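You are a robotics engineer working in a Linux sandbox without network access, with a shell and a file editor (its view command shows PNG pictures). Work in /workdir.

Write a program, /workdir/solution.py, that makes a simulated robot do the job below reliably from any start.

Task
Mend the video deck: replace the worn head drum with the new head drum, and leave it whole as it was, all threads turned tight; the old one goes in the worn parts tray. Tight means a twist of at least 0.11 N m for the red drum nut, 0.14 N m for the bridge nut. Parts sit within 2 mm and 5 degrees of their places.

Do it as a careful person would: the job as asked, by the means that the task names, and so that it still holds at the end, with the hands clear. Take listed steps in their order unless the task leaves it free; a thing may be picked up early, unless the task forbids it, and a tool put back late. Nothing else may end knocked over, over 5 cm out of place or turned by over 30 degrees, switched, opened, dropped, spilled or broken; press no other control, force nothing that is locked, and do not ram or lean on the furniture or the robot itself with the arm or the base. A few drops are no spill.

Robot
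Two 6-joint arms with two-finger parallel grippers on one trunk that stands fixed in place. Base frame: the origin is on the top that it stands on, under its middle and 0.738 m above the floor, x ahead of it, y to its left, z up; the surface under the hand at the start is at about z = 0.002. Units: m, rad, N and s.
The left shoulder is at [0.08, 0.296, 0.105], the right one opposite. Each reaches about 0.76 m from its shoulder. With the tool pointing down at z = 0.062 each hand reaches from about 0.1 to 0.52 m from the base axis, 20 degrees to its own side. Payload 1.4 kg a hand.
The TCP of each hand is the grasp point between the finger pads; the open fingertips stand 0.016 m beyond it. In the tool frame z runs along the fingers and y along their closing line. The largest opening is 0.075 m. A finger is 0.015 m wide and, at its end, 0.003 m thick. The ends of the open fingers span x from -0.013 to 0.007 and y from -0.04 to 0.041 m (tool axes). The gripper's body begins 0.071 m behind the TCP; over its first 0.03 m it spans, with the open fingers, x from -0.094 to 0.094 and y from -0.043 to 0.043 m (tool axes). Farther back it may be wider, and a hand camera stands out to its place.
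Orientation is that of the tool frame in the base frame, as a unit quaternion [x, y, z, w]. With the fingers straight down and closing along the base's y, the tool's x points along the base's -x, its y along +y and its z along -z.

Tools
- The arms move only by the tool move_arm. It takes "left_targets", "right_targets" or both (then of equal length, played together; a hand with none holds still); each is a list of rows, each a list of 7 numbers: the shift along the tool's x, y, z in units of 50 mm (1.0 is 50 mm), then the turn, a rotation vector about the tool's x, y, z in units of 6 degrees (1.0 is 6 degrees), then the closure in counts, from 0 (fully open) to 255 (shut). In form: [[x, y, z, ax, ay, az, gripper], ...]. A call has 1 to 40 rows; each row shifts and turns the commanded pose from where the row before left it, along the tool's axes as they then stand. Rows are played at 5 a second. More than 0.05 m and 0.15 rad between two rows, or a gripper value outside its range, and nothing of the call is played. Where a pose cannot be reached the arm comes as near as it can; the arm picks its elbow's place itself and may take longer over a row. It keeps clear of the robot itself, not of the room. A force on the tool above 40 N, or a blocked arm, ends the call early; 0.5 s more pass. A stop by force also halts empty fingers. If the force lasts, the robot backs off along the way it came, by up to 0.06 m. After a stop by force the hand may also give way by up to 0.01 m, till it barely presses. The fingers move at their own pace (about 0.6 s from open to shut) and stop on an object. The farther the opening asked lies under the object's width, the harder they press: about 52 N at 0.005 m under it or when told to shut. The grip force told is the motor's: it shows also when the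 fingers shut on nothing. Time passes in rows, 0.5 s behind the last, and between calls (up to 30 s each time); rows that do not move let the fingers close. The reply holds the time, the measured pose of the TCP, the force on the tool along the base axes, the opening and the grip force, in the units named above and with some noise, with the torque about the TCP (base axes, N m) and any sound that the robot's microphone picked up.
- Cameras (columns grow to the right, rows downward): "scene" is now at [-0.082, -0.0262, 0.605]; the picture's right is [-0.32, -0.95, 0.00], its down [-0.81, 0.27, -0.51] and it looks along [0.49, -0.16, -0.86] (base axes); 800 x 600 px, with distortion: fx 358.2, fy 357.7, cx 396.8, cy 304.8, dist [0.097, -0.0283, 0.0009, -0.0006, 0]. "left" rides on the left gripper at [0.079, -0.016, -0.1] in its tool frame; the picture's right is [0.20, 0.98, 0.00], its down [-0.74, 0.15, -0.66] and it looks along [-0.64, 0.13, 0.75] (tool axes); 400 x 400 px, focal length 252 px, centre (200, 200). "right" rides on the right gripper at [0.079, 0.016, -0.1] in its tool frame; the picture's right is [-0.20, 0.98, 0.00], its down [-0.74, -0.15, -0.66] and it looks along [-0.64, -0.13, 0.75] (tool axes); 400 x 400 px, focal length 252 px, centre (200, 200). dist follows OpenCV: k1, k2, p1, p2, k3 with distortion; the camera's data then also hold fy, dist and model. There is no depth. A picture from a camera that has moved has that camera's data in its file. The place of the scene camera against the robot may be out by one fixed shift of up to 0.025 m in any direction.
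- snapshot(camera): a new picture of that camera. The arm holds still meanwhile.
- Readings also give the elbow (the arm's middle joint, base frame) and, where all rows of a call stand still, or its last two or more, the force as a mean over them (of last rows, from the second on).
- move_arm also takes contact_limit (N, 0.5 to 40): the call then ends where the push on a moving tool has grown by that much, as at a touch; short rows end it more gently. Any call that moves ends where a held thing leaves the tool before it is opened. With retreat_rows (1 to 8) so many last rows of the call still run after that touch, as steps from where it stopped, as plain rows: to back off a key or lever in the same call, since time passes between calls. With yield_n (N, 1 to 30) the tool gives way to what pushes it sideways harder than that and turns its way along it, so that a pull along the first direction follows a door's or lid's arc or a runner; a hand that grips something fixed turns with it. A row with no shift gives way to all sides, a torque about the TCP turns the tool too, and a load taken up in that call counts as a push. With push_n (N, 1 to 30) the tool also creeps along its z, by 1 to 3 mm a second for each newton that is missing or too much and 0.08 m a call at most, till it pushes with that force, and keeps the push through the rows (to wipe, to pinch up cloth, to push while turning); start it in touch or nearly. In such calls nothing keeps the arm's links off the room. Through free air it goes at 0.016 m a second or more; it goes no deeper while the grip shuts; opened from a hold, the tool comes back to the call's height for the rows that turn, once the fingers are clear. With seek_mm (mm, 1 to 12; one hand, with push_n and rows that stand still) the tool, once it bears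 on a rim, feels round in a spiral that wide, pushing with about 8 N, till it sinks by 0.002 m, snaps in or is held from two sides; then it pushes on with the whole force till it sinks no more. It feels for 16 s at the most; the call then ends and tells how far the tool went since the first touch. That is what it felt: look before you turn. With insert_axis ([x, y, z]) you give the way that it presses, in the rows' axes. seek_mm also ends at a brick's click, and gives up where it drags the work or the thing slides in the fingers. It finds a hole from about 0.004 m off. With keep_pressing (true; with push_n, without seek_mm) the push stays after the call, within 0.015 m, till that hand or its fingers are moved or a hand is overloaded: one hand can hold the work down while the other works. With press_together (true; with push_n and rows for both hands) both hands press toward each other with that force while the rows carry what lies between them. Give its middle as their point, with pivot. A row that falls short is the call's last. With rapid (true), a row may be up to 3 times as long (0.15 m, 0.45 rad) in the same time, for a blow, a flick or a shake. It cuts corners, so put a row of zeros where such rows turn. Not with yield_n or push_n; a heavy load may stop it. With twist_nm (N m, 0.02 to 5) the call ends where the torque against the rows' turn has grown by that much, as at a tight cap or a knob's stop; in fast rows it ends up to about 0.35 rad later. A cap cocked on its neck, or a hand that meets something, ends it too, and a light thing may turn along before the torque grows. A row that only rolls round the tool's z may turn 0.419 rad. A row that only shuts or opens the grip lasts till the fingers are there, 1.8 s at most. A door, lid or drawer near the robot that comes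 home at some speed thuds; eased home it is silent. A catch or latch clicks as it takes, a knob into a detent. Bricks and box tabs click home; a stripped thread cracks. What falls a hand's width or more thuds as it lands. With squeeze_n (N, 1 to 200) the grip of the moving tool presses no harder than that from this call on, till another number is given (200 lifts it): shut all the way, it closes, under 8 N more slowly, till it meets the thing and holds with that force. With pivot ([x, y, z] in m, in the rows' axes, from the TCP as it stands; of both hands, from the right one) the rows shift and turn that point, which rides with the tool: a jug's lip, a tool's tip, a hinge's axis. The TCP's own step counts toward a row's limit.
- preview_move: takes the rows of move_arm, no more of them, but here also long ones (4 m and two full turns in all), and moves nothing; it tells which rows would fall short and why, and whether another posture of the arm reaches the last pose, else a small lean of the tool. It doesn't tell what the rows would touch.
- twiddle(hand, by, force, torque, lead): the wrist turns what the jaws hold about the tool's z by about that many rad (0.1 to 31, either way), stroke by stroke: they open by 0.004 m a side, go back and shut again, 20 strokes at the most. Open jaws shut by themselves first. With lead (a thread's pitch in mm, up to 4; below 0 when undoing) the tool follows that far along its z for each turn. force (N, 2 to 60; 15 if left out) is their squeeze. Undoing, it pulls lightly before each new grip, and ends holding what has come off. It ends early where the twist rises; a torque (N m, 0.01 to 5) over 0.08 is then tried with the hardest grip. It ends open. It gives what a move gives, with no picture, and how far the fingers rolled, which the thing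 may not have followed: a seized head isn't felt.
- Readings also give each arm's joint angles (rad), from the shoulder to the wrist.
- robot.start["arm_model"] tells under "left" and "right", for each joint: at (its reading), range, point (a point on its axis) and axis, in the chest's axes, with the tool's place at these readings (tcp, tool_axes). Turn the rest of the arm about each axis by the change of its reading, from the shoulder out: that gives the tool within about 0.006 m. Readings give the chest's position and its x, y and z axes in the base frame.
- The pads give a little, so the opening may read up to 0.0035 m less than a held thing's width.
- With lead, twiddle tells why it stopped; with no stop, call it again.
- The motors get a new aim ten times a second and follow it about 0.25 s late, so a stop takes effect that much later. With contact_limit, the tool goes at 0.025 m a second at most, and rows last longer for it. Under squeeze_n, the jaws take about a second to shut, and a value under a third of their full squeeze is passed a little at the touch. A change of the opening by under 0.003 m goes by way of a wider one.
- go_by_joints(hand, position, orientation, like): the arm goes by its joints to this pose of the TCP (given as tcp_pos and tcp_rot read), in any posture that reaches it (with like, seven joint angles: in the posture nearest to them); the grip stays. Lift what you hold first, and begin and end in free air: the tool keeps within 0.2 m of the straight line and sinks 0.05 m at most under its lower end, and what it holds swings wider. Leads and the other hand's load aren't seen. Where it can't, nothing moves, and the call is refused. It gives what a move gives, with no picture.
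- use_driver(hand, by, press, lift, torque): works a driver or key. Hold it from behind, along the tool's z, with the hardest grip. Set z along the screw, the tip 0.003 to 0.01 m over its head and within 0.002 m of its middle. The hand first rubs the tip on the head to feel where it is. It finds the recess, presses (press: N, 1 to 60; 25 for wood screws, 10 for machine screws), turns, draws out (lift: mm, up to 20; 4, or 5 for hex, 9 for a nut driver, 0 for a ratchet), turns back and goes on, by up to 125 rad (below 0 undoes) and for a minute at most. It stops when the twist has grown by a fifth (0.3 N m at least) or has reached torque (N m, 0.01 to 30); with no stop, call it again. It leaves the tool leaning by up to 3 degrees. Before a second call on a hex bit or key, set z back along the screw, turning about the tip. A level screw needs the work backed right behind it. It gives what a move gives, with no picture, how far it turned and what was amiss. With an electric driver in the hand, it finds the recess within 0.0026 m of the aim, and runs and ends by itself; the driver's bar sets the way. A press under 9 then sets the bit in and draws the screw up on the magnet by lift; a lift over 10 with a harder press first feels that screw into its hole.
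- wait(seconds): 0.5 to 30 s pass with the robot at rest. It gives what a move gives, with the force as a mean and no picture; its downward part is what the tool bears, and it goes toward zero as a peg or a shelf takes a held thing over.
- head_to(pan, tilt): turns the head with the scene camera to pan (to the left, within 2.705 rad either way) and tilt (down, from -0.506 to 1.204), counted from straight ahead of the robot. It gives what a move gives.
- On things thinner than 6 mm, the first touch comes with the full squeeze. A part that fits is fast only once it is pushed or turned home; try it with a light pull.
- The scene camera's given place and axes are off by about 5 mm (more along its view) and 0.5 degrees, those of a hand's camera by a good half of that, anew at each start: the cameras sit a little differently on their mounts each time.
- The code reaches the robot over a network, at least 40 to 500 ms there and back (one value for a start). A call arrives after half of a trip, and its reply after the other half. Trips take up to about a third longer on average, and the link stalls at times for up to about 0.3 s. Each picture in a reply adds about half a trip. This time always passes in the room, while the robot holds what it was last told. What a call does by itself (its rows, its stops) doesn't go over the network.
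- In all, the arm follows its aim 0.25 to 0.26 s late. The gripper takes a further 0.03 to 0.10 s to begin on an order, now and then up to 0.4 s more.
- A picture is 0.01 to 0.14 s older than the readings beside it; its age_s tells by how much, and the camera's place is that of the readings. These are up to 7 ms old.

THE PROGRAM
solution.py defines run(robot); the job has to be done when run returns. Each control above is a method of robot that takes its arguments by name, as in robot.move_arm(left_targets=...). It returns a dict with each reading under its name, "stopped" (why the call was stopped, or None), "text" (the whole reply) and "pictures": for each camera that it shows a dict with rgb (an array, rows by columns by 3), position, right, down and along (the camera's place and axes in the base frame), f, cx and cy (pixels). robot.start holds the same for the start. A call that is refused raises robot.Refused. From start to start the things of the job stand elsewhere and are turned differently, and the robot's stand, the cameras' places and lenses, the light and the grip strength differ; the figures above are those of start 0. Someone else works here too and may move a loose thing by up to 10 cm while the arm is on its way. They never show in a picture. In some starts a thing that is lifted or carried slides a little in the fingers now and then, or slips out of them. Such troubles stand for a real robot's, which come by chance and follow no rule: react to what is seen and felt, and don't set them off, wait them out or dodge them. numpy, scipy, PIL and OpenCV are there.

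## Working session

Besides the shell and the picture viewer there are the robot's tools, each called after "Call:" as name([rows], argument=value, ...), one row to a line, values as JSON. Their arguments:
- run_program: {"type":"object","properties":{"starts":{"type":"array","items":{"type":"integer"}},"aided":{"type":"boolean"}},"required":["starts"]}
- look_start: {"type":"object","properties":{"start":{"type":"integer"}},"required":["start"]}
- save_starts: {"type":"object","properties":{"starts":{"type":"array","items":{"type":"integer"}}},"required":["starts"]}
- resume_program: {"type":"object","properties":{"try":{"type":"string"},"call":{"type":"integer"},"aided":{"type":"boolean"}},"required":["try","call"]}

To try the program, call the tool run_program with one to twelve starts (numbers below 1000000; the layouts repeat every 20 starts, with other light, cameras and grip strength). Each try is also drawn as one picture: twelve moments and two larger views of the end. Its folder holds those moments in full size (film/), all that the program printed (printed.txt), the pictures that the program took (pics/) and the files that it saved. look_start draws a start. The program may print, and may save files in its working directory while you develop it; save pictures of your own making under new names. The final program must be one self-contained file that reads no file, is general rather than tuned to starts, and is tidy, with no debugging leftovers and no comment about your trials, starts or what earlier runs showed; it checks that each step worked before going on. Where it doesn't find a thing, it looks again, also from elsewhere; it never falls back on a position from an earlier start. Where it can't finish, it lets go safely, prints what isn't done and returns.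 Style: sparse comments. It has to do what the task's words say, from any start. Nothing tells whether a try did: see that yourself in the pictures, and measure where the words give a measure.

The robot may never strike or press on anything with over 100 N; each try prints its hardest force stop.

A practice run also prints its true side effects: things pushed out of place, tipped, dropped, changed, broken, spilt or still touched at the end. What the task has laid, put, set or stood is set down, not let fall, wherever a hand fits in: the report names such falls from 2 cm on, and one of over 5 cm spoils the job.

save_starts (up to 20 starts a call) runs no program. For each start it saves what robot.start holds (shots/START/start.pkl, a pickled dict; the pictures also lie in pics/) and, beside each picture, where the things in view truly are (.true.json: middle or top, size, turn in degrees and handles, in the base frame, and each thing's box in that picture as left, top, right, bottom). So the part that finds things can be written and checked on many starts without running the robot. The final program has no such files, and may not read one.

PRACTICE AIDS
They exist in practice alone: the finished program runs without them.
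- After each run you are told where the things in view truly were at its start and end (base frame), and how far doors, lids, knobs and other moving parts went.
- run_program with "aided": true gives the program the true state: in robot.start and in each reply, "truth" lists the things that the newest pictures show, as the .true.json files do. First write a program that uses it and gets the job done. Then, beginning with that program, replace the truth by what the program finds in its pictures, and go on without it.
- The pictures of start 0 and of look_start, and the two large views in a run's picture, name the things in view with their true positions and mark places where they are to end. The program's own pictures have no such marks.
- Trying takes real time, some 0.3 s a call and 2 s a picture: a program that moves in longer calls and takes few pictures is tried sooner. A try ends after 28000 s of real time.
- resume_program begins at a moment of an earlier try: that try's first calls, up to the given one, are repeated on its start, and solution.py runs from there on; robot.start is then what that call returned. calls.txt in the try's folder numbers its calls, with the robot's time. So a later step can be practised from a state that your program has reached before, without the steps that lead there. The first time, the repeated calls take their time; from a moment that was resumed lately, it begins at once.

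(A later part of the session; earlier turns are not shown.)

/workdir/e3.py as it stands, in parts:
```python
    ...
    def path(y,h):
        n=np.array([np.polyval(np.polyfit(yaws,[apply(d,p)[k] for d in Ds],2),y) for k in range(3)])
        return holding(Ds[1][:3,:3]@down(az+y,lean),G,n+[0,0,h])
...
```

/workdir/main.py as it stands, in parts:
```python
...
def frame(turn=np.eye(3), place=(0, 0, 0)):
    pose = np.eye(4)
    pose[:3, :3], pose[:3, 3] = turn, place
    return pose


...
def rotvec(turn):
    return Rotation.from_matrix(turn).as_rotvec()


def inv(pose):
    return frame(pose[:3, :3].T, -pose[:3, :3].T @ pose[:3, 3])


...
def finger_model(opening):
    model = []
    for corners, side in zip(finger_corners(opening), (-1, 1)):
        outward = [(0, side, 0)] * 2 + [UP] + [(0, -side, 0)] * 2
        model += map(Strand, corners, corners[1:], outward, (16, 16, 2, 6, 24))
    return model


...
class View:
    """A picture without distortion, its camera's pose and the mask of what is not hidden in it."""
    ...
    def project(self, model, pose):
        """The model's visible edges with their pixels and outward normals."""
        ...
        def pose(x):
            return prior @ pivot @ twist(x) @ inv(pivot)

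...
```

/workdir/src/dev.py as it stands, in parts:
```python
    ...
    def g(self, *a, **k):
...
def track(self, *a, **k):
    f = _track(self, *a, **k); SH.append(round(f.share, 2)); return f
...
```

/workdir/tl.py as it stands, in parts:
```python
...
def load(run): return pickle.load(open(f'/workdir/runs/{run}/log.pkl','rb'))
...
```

Call:
run_program(starts=[63,65,76,60,61,62,64,66,67,68,69,70])

```text
start 63: the program ran to its end; ended at 1412 s after 638 calls; force stops 0; side effects: none; picture: runs/027_start63/film.png
truly, at the start (base frame, m): video deck middle [0.413, -0.254, 0.056], turned -34.0 degrees; new head drum middle [0.704, -0.327, 0.019], turned 38.0 degrees; drum rotor middle [0.427, -0.233, 0.071], turned -34.0 degrees; earth bridge middle [0.427, -0.233, 0.097], turned -34.0 degrees; red drum nut middle [0.427, -0.233, 0.083], turned -34.0 degrees; bridge nut middle [0.374, -0.198, 0.11], turned -34.0 degrees; bridge nut middle [0.48, -0.269, 0.11], turned -34.0 degrees; worn head drum middle [0.427, -0.233, 0.055], turned -34.0 degrees; worn parts tray top [0.227, -0.09, 0.006], turned -70.0 degrees; drum pad middle [0.641, -0.32, 0.007], turned -17.0 degrees; worn parts tray middle [0.227, -0.09, 0.017], turned -70.0 degrees; video deck leaflet middle [0.617, -0.013, 0.135], turned -49.0 degrees
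truly, at the end (base frame, m): video deck middle [0.412, -0.254, 0.056], turned -33.0 degrees; new head drum middle [0.426, -0.233, 0.055], turned 104.0 degrees; drum rotor middle [0.426, -0.233, 0.071], turned -73.0 degrees; earth bridge middle [0.427, -0.233, 0.097], turned -33.0 degrees; bridge nut middle [0.373, -0.198, 0.11], turned 88.0 degrees; bridge nut middle [0.48, -0.268, 0.11], turned 120.0 degrees; worn head drum middle [0.226, -0.088, 0.017], turned 20.0 degrees; worn parts tray top [0.226, -0.087, 0.006], turned -70.0 degrees; worn parts tray middle [0.226, -0.087, 0.017], turned -70.0 degrees; video deck leaflet middle [0.617, -0.013, 0.135], turned -49.0 degrees
all steps done
mishaps: []

start 65: the program ran to its end; ended at 1287 s after 619 calls; force stops 0; side effects: none; picture: runs/027_start65/film.png
truly, at the start (base frame, m): video deck middle [0.412, -0.239, 0.056], turned -52.0 degrees; new head drum middle [0.658, -0.338, 0.013], turned 59.0 degrees; drum rotor middle [0.432, -0.224, 0.071], turned -52.0 degrees; earth bridge middle [0.432, -0.224, 0.097], turned -52.0 degrees; red drum nut middle [0.432, -0.224, 0.083], turned -52.0 degrees; bridge nut middle [0.393, -0.173, 0.11], turned -52.0 degrees; bridge nut middle [0.471, -0.275, 0.11], turned -52.0 degrees; worn head drum middle [0.432, -0.224, 0.055], turned -52.0 degrees; worn parts tray top [0.2, -0.088, 0.006], turned -15.0 degrees; drum pad middle [0.552, -0.413, 0.007], turned -45.0 degrees; video deck leaflet middle [0.563, -0.037, 0.135], turned -42.0 degrees; worn parts tray middle [0.2, -0.088, 0.017], turned -15.0 degrees
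truly, at the end (base frame, m): video deck middle [0.411, -0.239, 0.056], turned -53.0 degrees; new head drum middle [0.431, -0.224, 0.055], turned 76.0 degrees; drum rotor middle [0.431, -0.224, 0.071], turned 164.0 degrees; earth bridge middle [0.432, -0.225, 0.097], turned -52.0 degrees; bridge nut middle [0.392, -0.173, 0.11], turned 68.0 degrees; bridge nut middle [0.47, -0.275, 0.11], turned 60.0 degrees; worn head drum middle [0.203, -0.09, 0.017], turned 77.0 degrees; worn parts tray top [0.2, -0.088, 0.006], turned -15.0 degrees; worn parts tray middle [0.2, -0.088, 0.017], turned -15.0 degrees; video deck leaflet middle [0.563, -0.037, 0.135], turned -42.0 degrees
all steps done
mishaps: []

start 76: the program ran to its end; ended at 89 s after 56 calls; force stops 0; side effects: none; picture: runs/027_start76/film.png
truly, at the start (base frame, m): video deck middle [0.367, -0.21, 0.056], turned -44.0 degrees; new head drum middle [0.361, -0.459, 0.012], turned -65.0 degrees; drum rotor middle [0.385, -0.192, 0.071], turned -44.0 degrees; earth bridge middle [0.385, -0.192, 0.097], turned -44.0 degrees; red drum nut middle [0.385, -0.192, 0.083], turned -44.0 degrees; bridge nut middle [0.339, -0.147, 0.11], turned -44.0 degrees; bridge nut middle [0.431, -0.236, 0.11], turned -44.0 degrees; worn head drum middle [0.385, -0.192, 0.055], turned -44.0 degrees; worn parts tray top [0.164, -0.067, 0.006], turned -63.0 degrees; drum pad middle [0.516, -0.378, 0.007], turned -45.0 degrees; video deck leaflet middle [0.618, -0.132, 0.135], turned -48.0 degrees; worn parts tray middle [0.164, -0.067, 0.017], turned -63.0 degrees
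truly, at the end (base frame, m): video deck middle [0.367, -0.21, 0.056], turned -44.0 degrees; new head drum middle [0.361, -0.459, 0.012], turned -65.0 degrees; drum rotor middle [0.385, -0.192, 0.071], turned -44.0 degrees; earth bridge middle [0.385, -0.192, 0.097], turned -44.0 degrees; bridge nut middle [0.339, -0.147, 0.11], turned -44.0 degrees; bridge nut middle [0.431, -0.236, 0.11], turned -44.0 degrees; worn head drum middle [0.385, -0.192, 0.055], turned -44.0 degrees; worn parts tray top [0.164, -0.067, 0.006], turned -63.0 degrees; drum pad middle [0.516, -0.378, 0.007], turned -45.0 degrees; worn parts tray middle [0.164, -0.067, 0.017], turned -63.0 degrees
GAVE UP in find the deck, the tray and the new head drum the hand's camera does not show the fingers
mishaps: []

start 60: the program ran to its end; ended at 1335 s after 588 calls; force stops 0; side effects: none; picture: runs/027_start60/film.png
truly, at the start (base frame, m): video deck middle [0.354, -0.177, 0.056], turned -50.0 degrees; new head drum middle [0.522, -0.371, 0.023], turned -13.0 degrees; drum rotor middle [0.373, -0.161, 0.071], turned -50.0 degrees; earth bridge middle [0.373, -0.161, 0.097], turned -50.0 degrees; bridge nut middle [0.332, -0.112, 0.11], turned -50.0 degrees; bridge nut middle [0.414, -0.21, 0.11], turned -50.0 degrees; worn head drum middle [0.373, -0.161, 0.055], turned -50.0 degrees; worn parts tray top [0.128, -0.083, 0.006], turned -28.0 degrees; drum pad middle [0.495, -0.363, 0.007], turned -27.0 degrees; video deck leaflet middle [0.607, -0.055, 0.135], turned -43.0 degrees; worn parts tray middle [0.128, -0.083, 0.017], turned -28.0 degrees
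truly, at the end (base frame, m): video deck middle [0.355, -0.178, 0.056], turned -50.0 degrees; new head drum middle [0.374, -0.161, 0.055], turned -13.0 degrees; drum rotor middle [0.374, -0.161, 0.071], turned -50.0 degrees; earth bridge middle [0.374, -0.161, 0.097], turned -50.0 degrees; bridge nut middle [0.332, -0.113, 0.11], turned 67.0 degrees; bridge nut middle [0.415, -0.21, 0.11], turned -15.0 degrees; worn head drum middle [0.13, -0.084, 0.017], turned 63.0 degrees; worn parts tray top [0.128, -0.083, 0.006], turned -28.0 degrees; worn parts tray middle [0.128, -0.083, 0.017], turned -28.0 degrees; video deck leaflet middle [0.607, -0.055, 0.135], turned -43.0 degrees
all steps done
mishaps: []

start 61: the program ran to its end; ended at 1204 s after 583 calls; force stops 0; side effects: none; picture: runs/027_start61/film.png
truly, at the start (base frame, m): video deck middle [0.407, -0.25, 0.056], turned -60.0 degrees; new head drum middle [0.542, -0.39, 0.022], turned -114.0 degrees; drum rotor middle [0.429, -0.237, 0.071], turned -60.0 degrees; earth bridge middle [0.429, -0.237, 0.097], turned -60.0 degrees; red drum nut middle [0.429, -0.237, 0.083], turned -60.0 degrees; bridge nut middle [0.397, -0.182, 0.11], turned -60.0 degrees; bridge nut middle [0.461, -0.293, 0.11], turned -60.0 degrees; worn head drum middle [0.429, -0.237, 0.055], turned -60.0 degrees; worn parts tray top [0.266, -0.004, 0.006], turned -64.0 degrees; drum pad middle [0.588, -0.391, 0.007], turned -74.0 degrees; worn parts tray middle [0.266, -0.004, 0.017], turned -64.0 degrees; video deck leaflet middle [0.557, 0.052, 0.135], turned -49.0 degrees
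truly, at the end (base frame, m): video deck middle [0.406, -0.25, 0.056], turned -59.0 degrees; new head drum middle [0.428, -0.237, 0.055], turned -159.0 degrees; drum rotor middle [0.428, -0.238, 0.071], turned -139.0 degrees; earth bridge middle [0.428, -0.238, 0.097], turned -59.0 degrees; bridge nut middle [0.395, -0.182, 0.11], turned -55.0 degrees; bridge nut middle [0.461, -0.292, 0.11], turned -28.0 degrees; worn head drum middle [0.264, -0.002, 0.017], turned 27.0 degrees; worn parts tray top [0.266, -0.004, 0.006], turned -64.0 degrees; worn parts tray middle [0.266, -0.004, 0.017], turned -64.0 degrees; video deck leaflet middle [0.557, 0.052, 0.135], turned -49.0 degrees
all steps done
mishaps: []

start 62: the program ran to its end; ended at 1185 s after 571 calls; force stops 0; side effects: none; picture: runs/027_start62/film.png
truly, at the start (base frame, m): video deck middle [0.396, -0.248, 0.056], turned -58.0 degrees; new head drum middle [0.337, -0.454, 0.011], turned 13.0 degrees; drum rotor middle [0.417, -0.235, 0.071], turned -58.0 degrees; earth bridge middle [0.417, -0.235, 0.097], turned -58.0 degrees; red drum nut middle [0.417, -0.235, 0.083], turned -58.0 degrees; bridge nut middle [0.383, -0.18, 0.11], turned -58.0 degrees; bridge nut middle [0.451, -0.289, 0.11], turned -58.0 degrees; worn head drum middle [0.417, -0.235, 0.055], turned -58.0 degrees; worn parts tray top [0.26, -0.028, 0.006], turned -60.0 degrees; drum pad middle [0.552, -0.413, 0.007], turned -45.0 degrees; video deck leaflet middle [0.642, -0.137, 0.135], turned -40.0 degrees; worn parts tray middle [0.26, -0.028, 0.017], turned -60.0 degrees
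truly, at the end (base frame, m): video deck middle [0.395, -0.248, 0.056], turned -58.0 degrees; new head drum middle [0.416, -0.235, 0.055], turned -16.0 degrees; drum rotor middle [0.416, -0.235, 0.071], turned -98.0 degrees; earth bridge middle [0.416, -0.235, 0.097], turned -58.0 degrees; bridge nut middle [0.382, -0.18, 0.11], turned -21.0 degrees; bridge nut middle [0.45, -0.289, 0.11], turned -57.0 degrees; worn head drum middle [0.258, -0.027, 0.017], turned 30.0 degrees; worn parts tray top [0.26, -0.028, 0.006], turned -60.0 degrees; worn parts tray middle [0.26, -0.028, 0.017], turned -60.0 degrees
all steps done
mishaps: []

start 64: the program ran to its end; ended at 1230 s after 604 calls; force stops 0; side effects: none; picture: runs/027_start64/film.png
truly, at the start (base frame, m): video deck middle [0.42, -0.255, 0.056], turned -51.0 degrees; new head drum middle [0.498, -0.531, 0.013], turned -160.0 degrees; drum rotor middle [0.439, -0.239, 0.071], turned -51.0 degrees; earth bridge middle [0.439, -0.239, 0.097], turned -51.0 degrees; red drum nut middle [0.439, -0.239, 0.083], turned -51.0 degrees; bridge nut middle [0.399, -0.189, 0.11], turned -51.0 degrees; bridge nut middle [0.479, -0.289, 0.11], turned -51.0 degrees; worn head drum middle [0.439, -0.239, 0.055], turned -51.0 degrees; worn parts tray top [0.289, 0.007, 0.006], turned -28.0 degrees; drum pad middle [0.552, -0.413, 0.007], turned -45.0 degrees; worn parts tray middle [0.289, 0.007, 0.017], turned -28.0 degrees; video deck leaflet middle [0.671, -0.142, 0.135], turned -48.0 degrees
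truly, at the end (base frame, m): video deck middle [0.42, -0.254, 0.056], turned -51.0 degrees; new head drum middle [0.44, -0.238, 0.055], turned -102.0 degrees; drum rotor middle [0.44, -0.238, 0.071], turned 29.0 degrees; earth bridge middle [0.439, -0.238, 0.097], turned -51.0 degrees; bridge nut middle [0.4, -0.189, 0.11], turned 68.0 degrees; bridge nut middle [0.48, -0.289, 0.11], turned 71.0 degrees; worn head drum middle [0.289, 0.009, 0.017], turned 62.0 degrees; worn parts tray top [0.289, 0.007, 0.006], turned -28.0 degrees; worn parts tray middle [0.289, 0.007, 0.017], turned -28.0 degrees
all steps done
mishaps: []

start 66: the program ran to its end; ended at 77 s after 56 calls; force stops 0; side effects: none; picture: runs/027_start66/film.png
truly, at the start (base frame, m): video deck middle [0.385, -0.245, 0.056], turned -41.0 degrees; new head drum middle [0.537, -0.407, 0.019], turned 132.0 degrees; drum rotor middle [0.402, -0.226, 0.071], turned -41.0 degrees; earth bridge middle [0.402, -0.226, 0.097], turned -41.0 degrees; red drum nut middle [0.402, -0.226, 0.083], turned -41.0 degrees; bridge nut middle [0.353, -0.184, 0.11], turned -41.0 degrees; bridge nut middle [0.45, -0.268, 0.11], turned -41.0 degrees; worn head drum middle [0.402, -0.226, 0.055], turned -41.0 degrees; worn parts tray top [0.216, -0.06, 0.006], turned -35.0 degrees; drum pad middle [0.57, -0.352, 0.007], turned -42.0 degrees; worn parts tray middle [0.216, -0.06, 0.017], turned -35.0 degrees; video deck leaflet middle [0.508, 0.021, 0.135], turned -53.0 degrees
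truly, at the end (base frame, m): video deck middle [0.385, -0.245, 0.056], turned -41.0 degrees; new head drum middle [0.537, -0.407, 0.019], turned 132.0 degrees; drum rotor middle [0.402, -0.226, 0.071], turned -41.0 degrees; earth bridge middle [0.402, -0.226, 0.097], turned -41.0 degrees; bridge nut middle [0.353, -0.184, 0.11], turned -41.0 degrees; bridge nut middle [0.45, -0.268, 0.11], turned -41.0 degrees; worn head drum middle [0.402, -0.226, 0.055], turned -41.0 degrees; worn parts tray top [0.216, -0.06, 0.006], turned -35.0 degrees; video deck leaflet middle [0.508, 0.021, 0.135], turned -53.0 degrees; drum pad middle [0.57, -0.352, 0.007], turned -42.0 degrees; worn parts tray middle [0.216, -0.06, 0.017], turned -35.0 degrees
GAVE UP in find the deck, the tray and the new head drum the hand's camera does not show the fingers
mishaps: []

start 67: the program ran to its end; ended at 1270 s after 626 calls; force stops 0; side effects: none; picture: runs/027_start67/film.png
truly, at the start (base frame, m): video deck middle [0.424, -0.238, 0.056], turned -71.0 degrees; new head drum middle [0.385, -0.516, 0.011], turned 176.0 degrees; drum rotor middle [0.447, -0.229, 0.071], turned -71.0 degrees; earth bridge middle [0.447, -0.229, 0.097], turned -71.0 degrees; red drum nut middle [0.447, -0.229, 0.083], turned -71.0 degrees; bridge nut middle [0.426, -0.169, 0.11], turned -71.0 degrees; bridge nut middle [0.468, -0.29, 0.11], turned -71.0 degrees; worn head drum middle [0.447, -0.229, 0.055], turned -71.0 degrees; worn parts tray top [0.243, -0.077, 0.006], turned -50.0 degrees; drum pad middle [0.552, -0.413, 0.007], turned -45.0 degrees; worn parts tray middle [0.243, -0.077, 0.017], turned -50.0 degrees; video deck leaflet middle [0.592, -0.053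, 0.135], turned -44.0 degrees
truly, at the end (base frame, m): video deck middle [0.425, -0.237, 0.056], turned -71.0 degrees; new head drum middle [0.448, -0.229, 0.055], turned 135.0 degrees; drum rotor middle [0.448, -0.229, 0.071], turned -112.0 degrees; earth bridge middle [0.448, -0.229, 0.097], turned -72.0 degrees; red drum nut middle [0.448, -0.229, 0.083], turned -78.0 degrees; bridge nut middle [0.427, -0.169, 0.11], turned -106.0 degrees; bridge nut middle [0.469, -0.29, 0.11], turned -107.0 degrees; worn head drum middle [0.244, -0.077, 0.017], turned 40.0 degrees; worn parts tray top [0.243, -0.077, 0.006], turned -50.0 degrees; worn parts tray middle [0.243, -0.077, 0.017], turned -50.0 degrees; video deck leaflet middle [0.592, -0.053, 0.135], turned -44.0 degrees
all steps done
mishaps: ['the arm stopped: stopped in row 18 (right hand): the held thing left the tool; the commanded pose is now the measured one call 65']

start 68: the program ran to its end; ended at 1416 s after 640 calls; force stops 0; side effects: none; picture: runs/027_start68/film.png
truly, at the start (base frame, m): video deck middle [0.42, -0.242, 0.056], turned -70.0 degrees; drum rotor middle [0.443, -0.234, 0.071], turned -70.0 degrees; earth bridge middle [0.443, -0.234, 0.097], turned -70.0 degrees; red drum nut middle [0.443, -0.234, 0.083], turned -70.0 degrees; bridge nut middle [0.422, -0.173, 0.11], turned -70.0 degrees; bridge nut middle [0.465, -0.294, 0.11], turned -70.0 degrees; worn head drum middle [0.443, -0.234, 0.055], turned -70.0 degrees; worn parts tray top [0.256, -0.063, 0.006], turned -31.0 degrees; drum pad middle [0.562, -0.417, 0.007], turned -47.0 degrees; worn parts tray middle [0.256, -0.063, 0.017], turned -31.0 degrees; video deck leaflet middle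 [0.576, -0.013, 0.135], turned -42.0 degrees
truly, at the end (base frame, m): video deck middle [0.42, -0.242, 0.056], turned -70.0 degrees; new head drum middle [0.443, -0.233, 0.055], turned -178.0 degrees; drum rotor middle [0.443, -0.233, 0.071], turned -110.0 degrees; earth bridge middle [0.444, -0.233, 0.097], turned -70.0 degrees; bridge nut middle [0.422, -0.173, 0.11], turned 1.0 degrees; bridge nut middle [0.465, -0.293, 0.11], turned 61.0 degrees; worn head drum middle [0.256, -0.061, 0.017], turned 59.0 degrees; worn parts tray top [0.256, -0.063, 0.006], turned -31.0 degrees; video deck leaflet middle [0.576, -0.013, 0.135], turned -42.0 degrees; worn parts tray middle [0.256, -0.063, 0.017], turned -31.0 degrees
all steps done
mishaps: []

start 69: the program ran to its end; ended at 1265 s after 623 calls; force stops 0; side effects: none; picture: runs/027_start69/film.png
truly, at the start (base frame, m): video deck middle [0.368, -0.225, 0.056], turned -67.0 degrees; new head drum middle [0.605, -0.332, 0.022], turned -149.0 degrees; drum rotor middle [0.391, -0.216, 0.071], turned -67.0 degrees; earth bridge middle [0.391, -0.216, 0.097], turned -67.0 degrees; red drum nut middle [0.391, -0.216, 0.083], turned -67.0 degrees; bridge nut middle [0.367, -0.157, 0.11], turned -67.0 degrees; bridge nut middle [0.416, -0.275, 0.11], turned -66.0 degrees; worn head drum middle [0.391, -0.216, 0.055], turned -67.0 degrees; worn parts tray top [0.188, -0.057, 0.006], turned -35.0 degrees; drum pad middle [0.565, -0.354, 0.007], turned -59.0 degrees; video deck leaflet middle [0.606, -0.095, 0.135], turned -43.0 degrees; worn parts tray middle [0.188, -0.057, 0.017], turned -35.0 degrees
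truly, at the end (base frame, m): video deck middle [0.367, -0.225, 0.056], turned -67.0 degrees; new head drum middle [0.39, -0.215, 0.055], turned 136.0 degrees; drum rotor middle [0.39, -0.215, 0.071], turned -92.0 degrees; earth bridge middle [0.39, -0.215, 0.097], turned -67.0 degrees; red drum nut middle [0.39, -0.215, 0.083], turned -51.0 degrees; bridge nut middle [0.365, -0.156, 0.11], turned -19.0 degrees; bridge nut middle [0.415, -0.274, 0.11], turned -68.0 degrees; worn head drum middle [0.185, -0.056, 0.017], turned 56.0 degrees; worn parts tray top [0.188, -0.057, 0.006], turned -35.0 degrees; worn parts tray middle [0.188, -0.057, 0.017], turned -35.0 degrees
all steps done
mishaps: []

start 70: the program ran to its end; ended at 1411 s after 609 calls; force stops 0; side effects: none; picture: runs/027_start70/film.png
truly, at the start (base frame, m): video deck middle [0.325, -0.251, 0.056], turned -34.0 degrees; new head drum middle [0.477, -0.433, 0.018], turned -13.0 degrees; drum rotor middle [0.339, -0.23, 0.071], turned -34.0 degrees; earth bridge middle [0.339, -0.23, 0.097], turned -34.0 degrees; red drum nut middle [0.339, -0.23, 0.083], turned -34.0 degrees; bridge nut middle [0.286, -0.194, 0.11], turned -34.0 degrees; bridge nut middle [0.392, -0.266, 0.11], turned -34.0 degrees; worn head drum middle [0.339, -0.23, 0.055], turned -34.0 degrees; worn parts tray top [0.192, -0.072, 0.006], turned -45.0 degrees; drum pad middle [0.516, -0.377, 0.007], turned -45.0 degrees; worn parts tray middle [0.192, -0.072, 0.017], turned -45.0 degrees; video deck leaflet middle [0.606, -0.056, 0.135], turned -43.0 degrees
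truly, at the end (base frame, m): video deck middle [0.325, -0.25, 0.056], turned -34.0 degrees; new head drum middle [0.339, -0.229, 0.055], turned -25.0 degrees; drum rotor middle [0.339, -0.229, 0.071], turned -75.0 degrees; earth bridge middle [0.339, -0.229, 0.097], turned -34.0 degrees; bridge nut middle [0.286, -0.194, 0.11], turned -10.0 degrees; bridge nut middle [0.392, -0.265, 0.11], turned 19.0 degrees; worn head drum middle [0.191, -0.072, 0.017], turned 45.0 degrees; worn parts tray top [0.192, -0.072, 0.006], turned -45.0 degrees; worn parts tray middle [0.192, -0.072, 0.017], turned -45.0 degrees; video deck leaflet middle [0.606, -0.056, 0.135], turned -43.0 degrees
all steps done
mishaps: []
```

```bash
cd /workdir; for s in 76 66; do grep place_camera runs/027_start$s/out.txt | head -4; done; echo; for d in runs/027_* runs/022_* runs/023_*; do echo $d $(grep place_camera $d/out.txt | head -1); done; cat pv.py
```

```text
place_camera False [0.22] [ 79.3  16.9 -99.9]
place_camera False [0.19] [ 79.3  16.9 -99.9]
place_camera False [0.24] [ 79.3  16.9 -99.9]
place_camera False [0.23] [ 79.3  16.9 -99.9]
place_camera False [0.5] [ 79.   17.2 -99.8]
place_camera False [0.52] [ 79.   17.2 -99.8]
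place_camera False [0.47] [ 79.   17.2 -99.8]
place_camera False [0.51] [ 79.   17.2 -99.8]

runs/027_start60 place_camera True [0.95] [ 76.7 18.5 -100.5]
runs/027_start61 place_camera True [0.95] [ 74.1 17.4 -98.8]
runs/027_start62 place_camera True [0.95] [ 76.9 15.9 -94.1]
runs/027_start63 place_camera True [0.98] [ 78.9 16.3 -99.7]
runs/027_start64 place_camera True [0.97] [ 74.7 17.4 -95.2]
runs/027_start65 place_camera True [0.96] [ 78. 16.2 -102.9]
runs/027_start66 place_camera False [0.5] [ 79. 17.2 -99.8]
runs/027_start67 place_camera True [0.98] [ 77.3 14. -99.4]
runs/027_start68 place_camera True [0.98] [ 78.6 17. -98.8]
runs/027_start69 place_camera True [0.98] [ 76.3 18.7 -99.5]
runs/027_start70 place_camera True [0.95] [ 79.7 18. -100.4]
runs/027_start76 place_camera False [0.22] [ 79.3 16.9 -99.9]
runs/022_start40 place_camera True [0.96] [ 75.3 15.9 -98.2]
runs/022_start41 place_camera True [0.98] [ 77.8 16.3 -100.2]
runs/022_start42 place_camera True [0.94] [ 75.2 12.4 -99.5]
runs/022_start43 place_camera True [0.98] [ 75.6 14.2 -100.5]
runs/022_start44 place_camera True [0.97] [ 76.4 14.4 -97.7]
runs/022_start45 place_camera True [0.96] [ 76.3 14.9 -100.3]
runs/022_start46 place_camera True [0.98] [ 76.9 18.2 -96.2]
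runs/022_start49 place_camera True [0.96] [ 77.9 14.7 -100.3]
runs/022_start52 place_camera True [0.95] [ 77.5 15. -97.8]
runs/022_start54 place_camera True [0.96] [ 79.4 20.7 -102. ]
runs/022_start56 place_camera True [0.96] [ 82.1 20.9 -100.6]
runs/022_start57 place_camera True [0.98] [ 76.7 14.6 -100.8]
runs/023_start41 place_camera True [0.98] [ 77.8 16.3 -100.2]
runs/023_start42 place_camera True [0.93] [ 75.2 12.4 -99.4]
runs/023_start43 place_camera True [0.96] [ 75.6 14.2 -100.5]
runs/023_start44 place_camera True [0.97] [ 76.4 14.4 -97.7]
runs/023_start45 place_camera True [0.95] [ 76.3 15. -100.3]
runs/023_start47 place_camera True [0.97] [ 76.5 12.5 -98. ]
runs/023_start48 place_camera True [0.98] [ 77.7 14.1 -101.5]
runs/023_start50 place_camera True [0.94] [ 73.8 16. -94.8]
runs/023_start51 place_camera True [0.97] [ 78.6 15.9 -100.3]
runs/023_start53 place_camera True [0.95] [ 77.1 19.9 -100.4]
runs/023_start55 place_camera True [0.98] [ 76.1 16.8 -102.1]
runs/023_start56 place_camera True [0.96] [ 82. 21. -100.6]
from tl import *
import sys
run=sys.argv[1];s=int(run.split('start')[1]);j=job(s);L=load(run);ims=[]
for k in map(int,sys.argv[2:]):
    im=np.ascontiguousarray(L[k]['pic']['rgb'][...,::-1]).copy()
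    if im.shape[0]!=400: im=cv2.resize(im[:,100:700],(400,400))
    cv2.putText(im,str(k),(5,390),0,.7,(0,255,255),2);ims.append(im)
cv2.imwrite('v/a.png',grid(ims,min(4,len(ims))))
```

```bash
cd /workdir; cat tl.py; cat > i1.py <<'E'
from tl import *
ims=[]
for run in '027_start76','027_start66','027_start60':
    L=load(run); e=L[0]; v=View(e['pic']); mount=e['mount']
    im=np.ascontiguousarray(e['pic']['rgb'][...,::-1]).copy()
    im=cv2.resize(im,None,fx=1.5,fy=1.5)
    T=v.pose@inv(mount)
    ed,px,n=v.project(finger_model(e['width']),T)
    for p in px: cv2.circle(im,tuple(map(int,(p+.5)*1.5)),1,(0,0,255),-1)
    fit=v.track(finger_model(e['width']),T,[3]*3+[0.007]*3,(12,8,5,3,2,2),mount[:3,3])
    ed,px,n=v.project(finger_model(e['width']),fit.pose)
    for p in px: cv2.circle(im,tuple(map(int,(p+.5)*1.5)),1,(0,255,0),-1)
    ims.append(im); print(fit.share)
cv2.imwrite('v/a.png',np.hstack(ims))
E
export OMP_NUM_THREADS=1; python3 i1.py
```

```text
from main import *
import pickle,json,glob,time
np.set_printoptions(precision=2,suppress=True,linewidth=200)
class R: pass
def job(start=0):
    r=R();r.start=pickle.load(open(f'shots/{start%20}/start.pkl','rb'));return Job(r)
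def load(run): return pickle.load(open(f'/workdir/runs/{run}/log.pkl','rb'))
def truth(s):
    t=json.load(open(f'shots/{s%20}/pics/000_scene.true.json'));t=t if isinstance(t,list) else t['things']
    return {x['name']:(np.array(x['centre'])*1000,x) for x in t if 'centre' in x}
def lv(j,e):
    if e['cam']=='scene': return View(e['pic'])
    a=j.arm;a.gauge.state=e['state'].copy();a.mount=e['mount'];a.camera=e['camera'];a.reading=dict(a.reading,right_opening=e['width']/1000)
    a.call=lambda *x,**k:{'pictures':{'right':e['pic']}}
    return a.look()
def grid(ims,n):
    ims=list(ims)+[0*ims[0]]*(-len(ims)%n);return np.vstack([np.hstack(ims[i:i+n]) for i in range(0,len(ims),n)])
def draw(view,items,k=2):
    im=cv2.resize(np.ascontiguousarray(view.image[...,::-1]).astype(np.uint8),None,fx=k,fy=k,interpolation=cv2.INTER_CUBIC)
    for model,pose in items:
        e,px,n=view.project(model,pose)
        for p,f in zip(px,view.sample(view.free,px)):
            if np.abs(p).max()<5000: cv2.circle(im,tuple(np.rint((p+.5)*k-.5).astype(int).tolist()),1,(255,0,255) if f else (255,255,0),-1)
    return im
0.21875
0.5
0.953125
```

View /workdir/v/a.png

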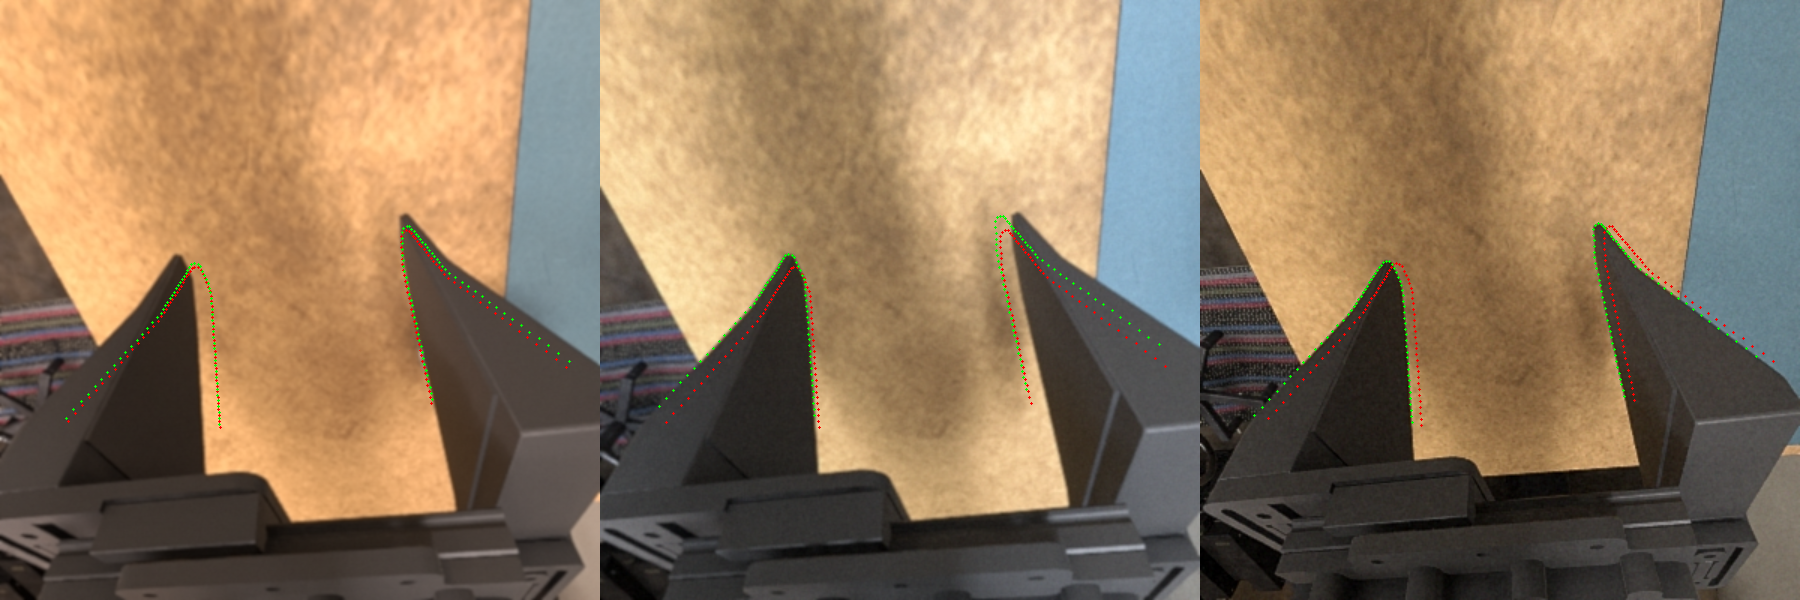

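```bash
cd /workdir; cat > i2.py <<'E'
from tl import *
import os
seen=set()
for d in sorted(glob.glob('runs/02[2-7]_*')+glob.glob('runs/021_*')+glob.glob('runs/01[5-9]_*'))[::-1]:
    run=d[5:]; s=run.split('start')[1]
    if s in seen or not os.path.exists(d+'/log.pkl'): continue
    try: L=load(run)
    except Exception as ex: continue
    if not L or 'place_camera' not in L[0].get('where',[]): continue
    seen.add(s); e=L[0]; v=View(e['pic']); mount=e['mount']; T=v.pose@inv(mount); t0=time.time()
    fits=[v.track(finger_model(e['width']),T@frame(place=o),[3]*3+[0.007]*3,(12,8,5,3,2,2),mount[:3,3]) for o in product((0,-5,5),repeat=3)]
    sh=np.array([f.share for f in fits]); f=fits[sh.argmax()]
    cams=np.array([(inv(g.pose)@v.pose)[:3,3] for g in fits if g.share>0.9])
    c=inv(f.pose)@v.pose
    print(run,f'{sh[0]:.2f} best {sh.max():.2f} n>.9 {len(cams)}',c[:3,3]-mount[:3,3],np.degrees(rotvec(inv(mount)[:3,:3]@c[:3,:3])),'sd',cams.std(0),f'{time.time()-t0:.1f}s')
E
export OMP_NUM_THREADS=1; python3 i2.py
```

```text
027_start76 0.22 best 0.95 n>.9 3 [-10.33   0.94   5.95] [0.11 0.17 0.14] sd [0.05 0.18 0.07] 0.4s
027_start70 0.95 best 0.95 n>.9 15 [ 2.07  1.46 -0.46] [0.01 0.18 0.25] sd [0.1  0.21 0.13] 0.4s
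027_start69 0.98 best 0.98 n>.9 13 [-3.48  2.23  0.43] [0.04 0.35 0.39] sd [0.1  0.19 0.13] 0.4s
027_start68 0.98 best 0.98 n>.9 20 [-0.25 -0.47  1.22] [0.1  0.03 0.17] sd [0.11 0.25 0.1 ] 0.4s
027_start67 0.98 best 0.99 n>.9 16 [-0.7  -3.57  0.42] [0.01 0.27 0.14] sd [0.08 0.19 0.11] 0.4s
027_start66 0.50 best 0.97 n>.9 4 [-9.33 -2.98  5.42] [0.09 0.02 0.35] sd [0.04 0.2  0.06] 0.4s
027_start65 0.96 best 0.97 n>.9 17 [-1.62 -0.35 -3.23] [ 0.03 -0.05  0.35] sd [0.12 0.26 0.12] 0.4s
027_start64 0.97 best 0.98 n>.9 11 [-3.22  1.43  4.92] [0.09 0.21 0.47] sd [0.09 0.21 0.1 ] 0.4s
027_start63 0.98 best 0.98 n>.9 15 [0.41 0.97 0.31] [0.26 0.17 0.13] sd [0.08 0.21 0.1 ] 0.4s
027_start62 0.95 best 0.95 n>.9 12 [-2.19  0.85  6.13] [0.28 0.2  0.25] sd [0.11 0.25 0.08] 0.4s
027_start61 0.95 best 0.95 n>.9 12 [-5.16  2.03  1.42] [-0.08  0.16  0.15] sd [0.1  0.21 0.12] 0.4s
027_start60 0.95 best 0.95 n>.9 15 [-1.04  2.81 -0.48] [-0.15  0.3   0.08] sd [0.13 0.19 0.13] 0.4s
023_start56 0.96 best 0.96 n>.9 13 [ 2.4   4.36 -0.77] [0.07 0.24 0.14] sd [0.12 0.19 0.13] 0.4s
023_start55 0.98 best 0.98 n>.9 18 [-2.66 -0.63 -1.88] [-0.1  -0.03  0.21] sd [0.11 0.29 0.11] 0.4s
023_start53 0.95 best 0.95 n>.9 16 [-0.67  2.32 -0.37] [-0.    0.19 -0.04] sd [0.11 0.18 0.12] 0.4s
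023_start51 0.97 best 0.97 n>.9 20 [-1.27 -0.14 -0.23] [-0.1   0.04  0.24] sd [0.1  0.33 0.12] 0.4s
023_start50 0.94 best 0.95 n>.9 10 [-5.83 -0.76  5.25] [-0.02  0.02  0.1 ] sd [0.09 0.21 0.1 ] 0.4s
023_start48 0.98 best 0.98 n>.9 19 [-0.66 -1.33 -1.62] [0.23 0.01 0.11] sd [0.09 0.29 0.16] 0.4s
023_start47 0.97 best 0.98 n>.9 12 [-3.29 -3.36  1.58] [0.04 0.01 0.32] sd [0.07 0.17 0.12] 0.4s
023_start45 0.95 best 0.96 n>.9 18 [-2.33 -0.26 -0.56] [0.02 0.07 0.11] sd [0.09 0.24 0.1 ] 0.4s
023_start44 0.97 best 0.98 n>.9 17 [-1.9  -1.16  2.65] [0.07 0.08 0.26] sd [0.07 0.21 0.1 ] 0.4s
023_start43 0.96 best 0.98 n>.9 14 [-2.04 -3.15 -0.35] [-0.07  0.06  0.09] sd [0.1  0.2  0.11] 0.3s
023_start42 0.93 best 0.94 n>.9 13 [-2.46 -4.32  0.22] [0.07 0.05 0.35] sd [0.1 0.2 0.1] 0.3s
023_start41 0.98 best 0.98 n>.9 17 [-1.35  0.9  -0.24] [0.09 0.27 0.4 ] sd [0.12 0.25 0.11] 0.4s
```

```bash
cd /workdir; grep -n -A75 "MISHAP" runs/027_start67/out.txt | cut -c1-210 | grep -v "^.*\[pic" | head -70
```

```text
104:  !! MISHAP the arm stopped: stopped in row 18 (right hand): the held thing left the tool; the commanded pose is now the measured one call 65
105-recover
106- c67 t209.6 n1 deck[ 115.1 -182.8   26.5] h50.8 l3.1 lag[0.1 0.1 0. ][0. 0. 0.] F[0.9, 0.0, -0.1] Mz-0.01 w14.1
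107- c68 t210.8 n3 deck[ 114.9 -183.6   49.1] h50.7 l2.8 lag[-0.7  0.  -2.4][ 0.1  0.4 -0.1] F[0.0, 0.0, -0.5] Mz-0.02 w14.1
108- c69 t212.8 n7 deck[ 115.7 -183.6  143.8] h50.7 l2.9 lag[-0.5 -0.8 -2.1][ 0.1  0.4 -0.1] F[0.0, 1.2, -1.2] Mz-0.01 w14.1
109-set_aside first bridge nut
110- c71 t214.7 n1 deck[ 115.4 -183.3  143.7] h50.7 l2.9 lag[ 0.2  0.4 -0.1][0. 0. 0.] F[0.0, 0.4, 0.5] Mz-0.01 w75.0
111- locate first bridge nut
112-  hunt first bridge nut
113-   c72 t215.5 n1 deck[ 115.4 -183.3  143.7] h50.7 l2.9 lag[ 0.2  0.4 -0.1][0. 0. 0.] F[0.1, -0.2, 0.9] Mz0.0 w75.0
114-   survey 165 70
115-    c73 t222.4 n31 deck[  57.1 -142.4  164.6] h-104.2 l1.9 lag[ 0.6 -1.1 -0.1][0.  0.1 0.1] F[0.4, -1.5, 0.2] Mz0.06 w75.0
117-    c75 t227.1 n19 deck[  79.9 -216.6  163. ] h-24.5 l2.1 lag[ 0.7  0.5 -1.6][ 0.2 -0.2 -0.2] F[2.9, -1.3, 3.4] Mz-0.05 w75.0
119-    c77 t228.8 n5 deck[ 124.1 -170.5  163.1] h-24.3 l2.3 lag[-0.5  0.5 -1.5][ 0.  -0.3  0. ] F[-1.3, 0.5, -2.1] Mz0.01 w75.0
121-    c79 t233.5 n19 deck[ 156.7 -236.1  164.2] h55.2 l2.1 lag[ 1.2 -0.1 -0.4][ 0.1 -0.2 -0.5] F[2.0, -0.2, 0.4] Mz-0.04 w75.0
123-   tumbled first bridge nut wide True [ 280.2 -418.8   10.3] t90 s0.85 m116 | [ 280.2 -418.9   10.4] t92 s0.82 m107 | [ 280.1 -418.7   10.4] t86 s0.83 m100 | [ 280.3 -418.4   10.6] t97 s0.64 m56
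124-   survey 66.2 25
125-    c81 t249.1 n35 deck[ 110.1 -177.5   67.3] h-108.3 l0.3 lag[ 1.7 -2.5  1.5][ 0.1 -0.3  0. ] F[-0.2, 0.4, 2.2] Mz-0.03 w75.0
127-    c83 t254.2 n21 deck[  93.1 -224.4   67.7] h-28.3 l0.5 lag[-0.7  0.7  1.9][-0.3 -0.4  0.1] F[-0.2, -0.6, 2.2] Mz0.05 w75.0
129-    c85 t256.7 n9 deck[ 139.6 -183.5   68.7] h-28.4 l0.5 lag[ 0.3 -1.4  3. ][-0.3 -0.5 -0.1] F[1.6, -0.7, 2.2] Mz-0.01 w75.0
131-    c87 t261.8 n21 deck[ 142.8 -213.6   68.4] h51.5 l0.4 lag[ 1.6 -1.9  2.7][-0.3 -0.3 -0.2] F[0.6, 0.4, 1.6] Mz-0.04 w75.0
133-   tumbled first bridge nut wide False [ 280.4 -418.2   11.4] t90 s0.92 m131 | [ 280.3 -418.3   11.5] t91 s0.92 m130 | [ 280.4 -418.2   11.4] t90 s0.92 m128 | [ 280.3 -418.3   11.4] t88 s0.87 m106
134- pick first bridge nut
135-  choose_grasp 52 [ 276.1 -425.2   16.1] [-178.7   40.9 -120.6]
136-  c89 t269.1 n1 deck[ 142.2 -214.2   66.1] h51.7 l0.2 lag[ 0.9 -1.6  0.4][-0.2  0.   0.1] F[0.3, -0.2, -0.3] Mz0.04 w33.3
137-  c90 t273.2 n17 deck[ 126.9 -193.1   45.9] h58.5 l40.9 lag[ 0.1 -0.4  3.1][-0.4 -0.6 -0.1] F[-3.1, 2.2, 0.9] Mz0.08 w33.3
139-  sight first bridge nut True [0.54, 0.45, 0.5, 0.74, 0.61, 0.39, 0.42, 0.68, 1.0] guess [ 285.1 -410.5   11.3] -> [ 283.8 -409.2   12.9] [ 89.8   0.1 -31.5]
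140-  c92 t274.1 n1 deck[ 125.1 -194.2   40.7] h58.3 l41.0 lag[-0.2 -0.3  2.1][-0.1 -0.5 -0.2] F[0.1, -0.5, 0.9] Mz-0.03 w33.3
141-  correct miss [ 0.1  0.3 -2.1  0.2] trim [ 0.1  0.2 -1.5  0.1]
142-  c93 t275.0 n2 deck[ 125.4 -193.2   33.2] h58.4 l40.9 lag[ 0.7 -0.4  2.1][-0.2 -0.5 -0.2] F[-0.7, -0.3, 0.7] Mz0.01 w33.3
143-  correct miss [-0.9  0.3 -0.6  0.1] trim [-0.5  0.4 -1.9  0.2]
144-  c94 t276.4 n4 deck[ 125.5 -194.1   13.1] h58.2 l40.9 lag[ 0.6 -1.   2.4][-0.3 -0.5 -0.4] F[-0.8, -0.3, 3.9] Mz0.03 w33.0
145-  correct miss [-0.2  0.6 -0.5  0.3] trim [-0.7  0.9 -2.4  0.4]
147-  sight first bridge nut True [0.83] guess [ 283.8 -409.2   12.9] -> [ 284.1 -410.1   12.6] [ 89.7   0.1 -31.5]
148-  c96 t277.9 n1 deck[ 124.5 -193.8   13.3] h58.3 l41.0 lag[ 0.5 -0.   2.5][-0.1 -0.4 -0.4] F[-0.2, -0.8, 1.7] Mz0.01 w20.7
150-  carry first bridge nut [0.7] [-9.1  0.1 14.8] [-131.3   -1.2  -89.2]
151-  c98 t279.4 n4 deck[ 123.2 -194.8   40. ] h58.3 l41.2 lag[-0.9  1.  -2.7][ 0.5  0.  -0.4] F[-0.3, 1.5, -2.0] Mz-0.04 w20.7
153-  check_grip None [0.8, 0.43, 0.0, 0.09] [-9.4  0.1 15. ] [-131.2   -1.3  -89.3]
154- park first bridge nut
155-  choose_spot [ 284.7 -404.3    2.6] [ 14.8   0.6 169.3]
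156-  c100 t288.9 n40 deck[ 113.4 -183.4   28.1] h-99.3 l33.6 lag[ 0.5 -0.3  1.3][-0.5 -0.3  0.1] F[0.2, -0.2, 0.0] Mz0.01 w20.7
158-  check_grip None [0.97, 0.87, 0.8, 0.48] [-8.8  0.1 14.2] [-131.3   -1.2  -89.2]
159-  set_down first bridge nut
160-   c102 t289.8 n1 deck[ 112.9 -183.9   24.5] h-99.3 l33.7 lag[-0.2  0.1  1.3][-0.3 -0.3  0. ] F[0.8, -0.2, -1.1] Mz-0.01 w20.7
161-   c103 t290.6 n1 deck[ 114.1 -184.1   20.2] h-99.5 l33.7 lag[-0.1 -1.1  0.5][-0.4 -0.3 -0.1] F[0.2, 0.8, -0.4] Mz-0.03 w20.7
162-   c104 t291.4 n1 deck[ 114.1 -183.7   17.2] h-99.4 l33.7 lag[ 0.5 -1.   1. ][-0.3 -0.3 -0. ] F[-0.2, 0.0, 0.3] Mz-0.03 w20.7
163-   c105 t292.1 n1 deck[ 113.8 -184.1   13. ] h-99.5 l33.6 lag[-0.1 -0.9  0.2][-0.4 -0.2 -0.1] F[-0.6, -0.8, 0.1] Mz0.02 w20.7
164-   c106 t292.9 n1 deck[ 113.8 -184.1   11.7] h-99.5 l33.6 lag[-0.1 -1.   2.5][-0.4 -0.3 -0.1] F[-0.6, 0.0, 2.2] Mz0.0 w20.7
165-   c107 t293.7 n1 deck[ 113.8 -184.    11.6] h-99.5 l33.8 lag[ 0.1 -0.9  5.9][-0.3 -0.3 -0.1] F[0.1, 0.4, 2.8] Mz0.02 w20.7
166-   c108 t294.6 n2 deck[ 114.  -184.2   12. ] h-99.7 l33.8 lag[-0.1 -1.1  1.4][-0.3 -0.3 -0.3] F[-0.3, 1.0, -1.4] Mz-0.05 w20.7
167-   c109 t295.4 n1 deck[ 113.7 -184.1   11.8] h-99.6 l33.9 lag[-0.1 -0.8  1.1][-0.2 -0.2 -0.2] F[-1.1, 0.7, -0.8] Mz0.01 w36.9
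168-   c110 t296.8 n4 deck[ 111.4 -184.    38.9] h-99.5 l34.3 lag[-0.8  1.4 -1.7][ 0.4  0.3 -0.1] F[0.8, 0.6, -1.9] Mz-0.03 w36.9
169-=== STEP 2 take off the second bridge nut call 110 t 296.8 real 732
170-set_aside second bridge nut
171- unscrew second bridge nut
172-  close_in second bridge nut -60
173-   c111 t297.5 n1 deck[ 111.4 -184.    38.8] h-99.5 l34.3 lag[-0.8  1.4 -1.8][ 0.4  0.3 -0.1] F[-0.3, 0.2, -1.2] Mz-0.02 w36.9
174-   c112 t302.1 n19 deck[ 64.2  22.9 146.1] h-58.3 l8.7 lag[-2.  -1.   0.1][ 0.2 -0.1 -0.1] F[-2.5, 0.4, -0.7] Mz0.02 w36.9
176-   watch_deck [1.0, 1.0] deck [ 422.8 -235.4    0.3] -70.95 res [0.1 0.3 0.1] 0.03
177-   c114 t303.1 n1 deck[ 64.5  24.2 134.1] h-58.3 l7.2 lag[-0.7 -1.   0.1][ 0.1 -0.  -0. ] F[-4.9, -0.1, -3.0] Mz0.03 w36.9
179-    watch_deck [1.0, 1.0] deck [ 422.9 -235.3    0.3] -70.96 res [-0.1  0.1  0.2] 0.06
```

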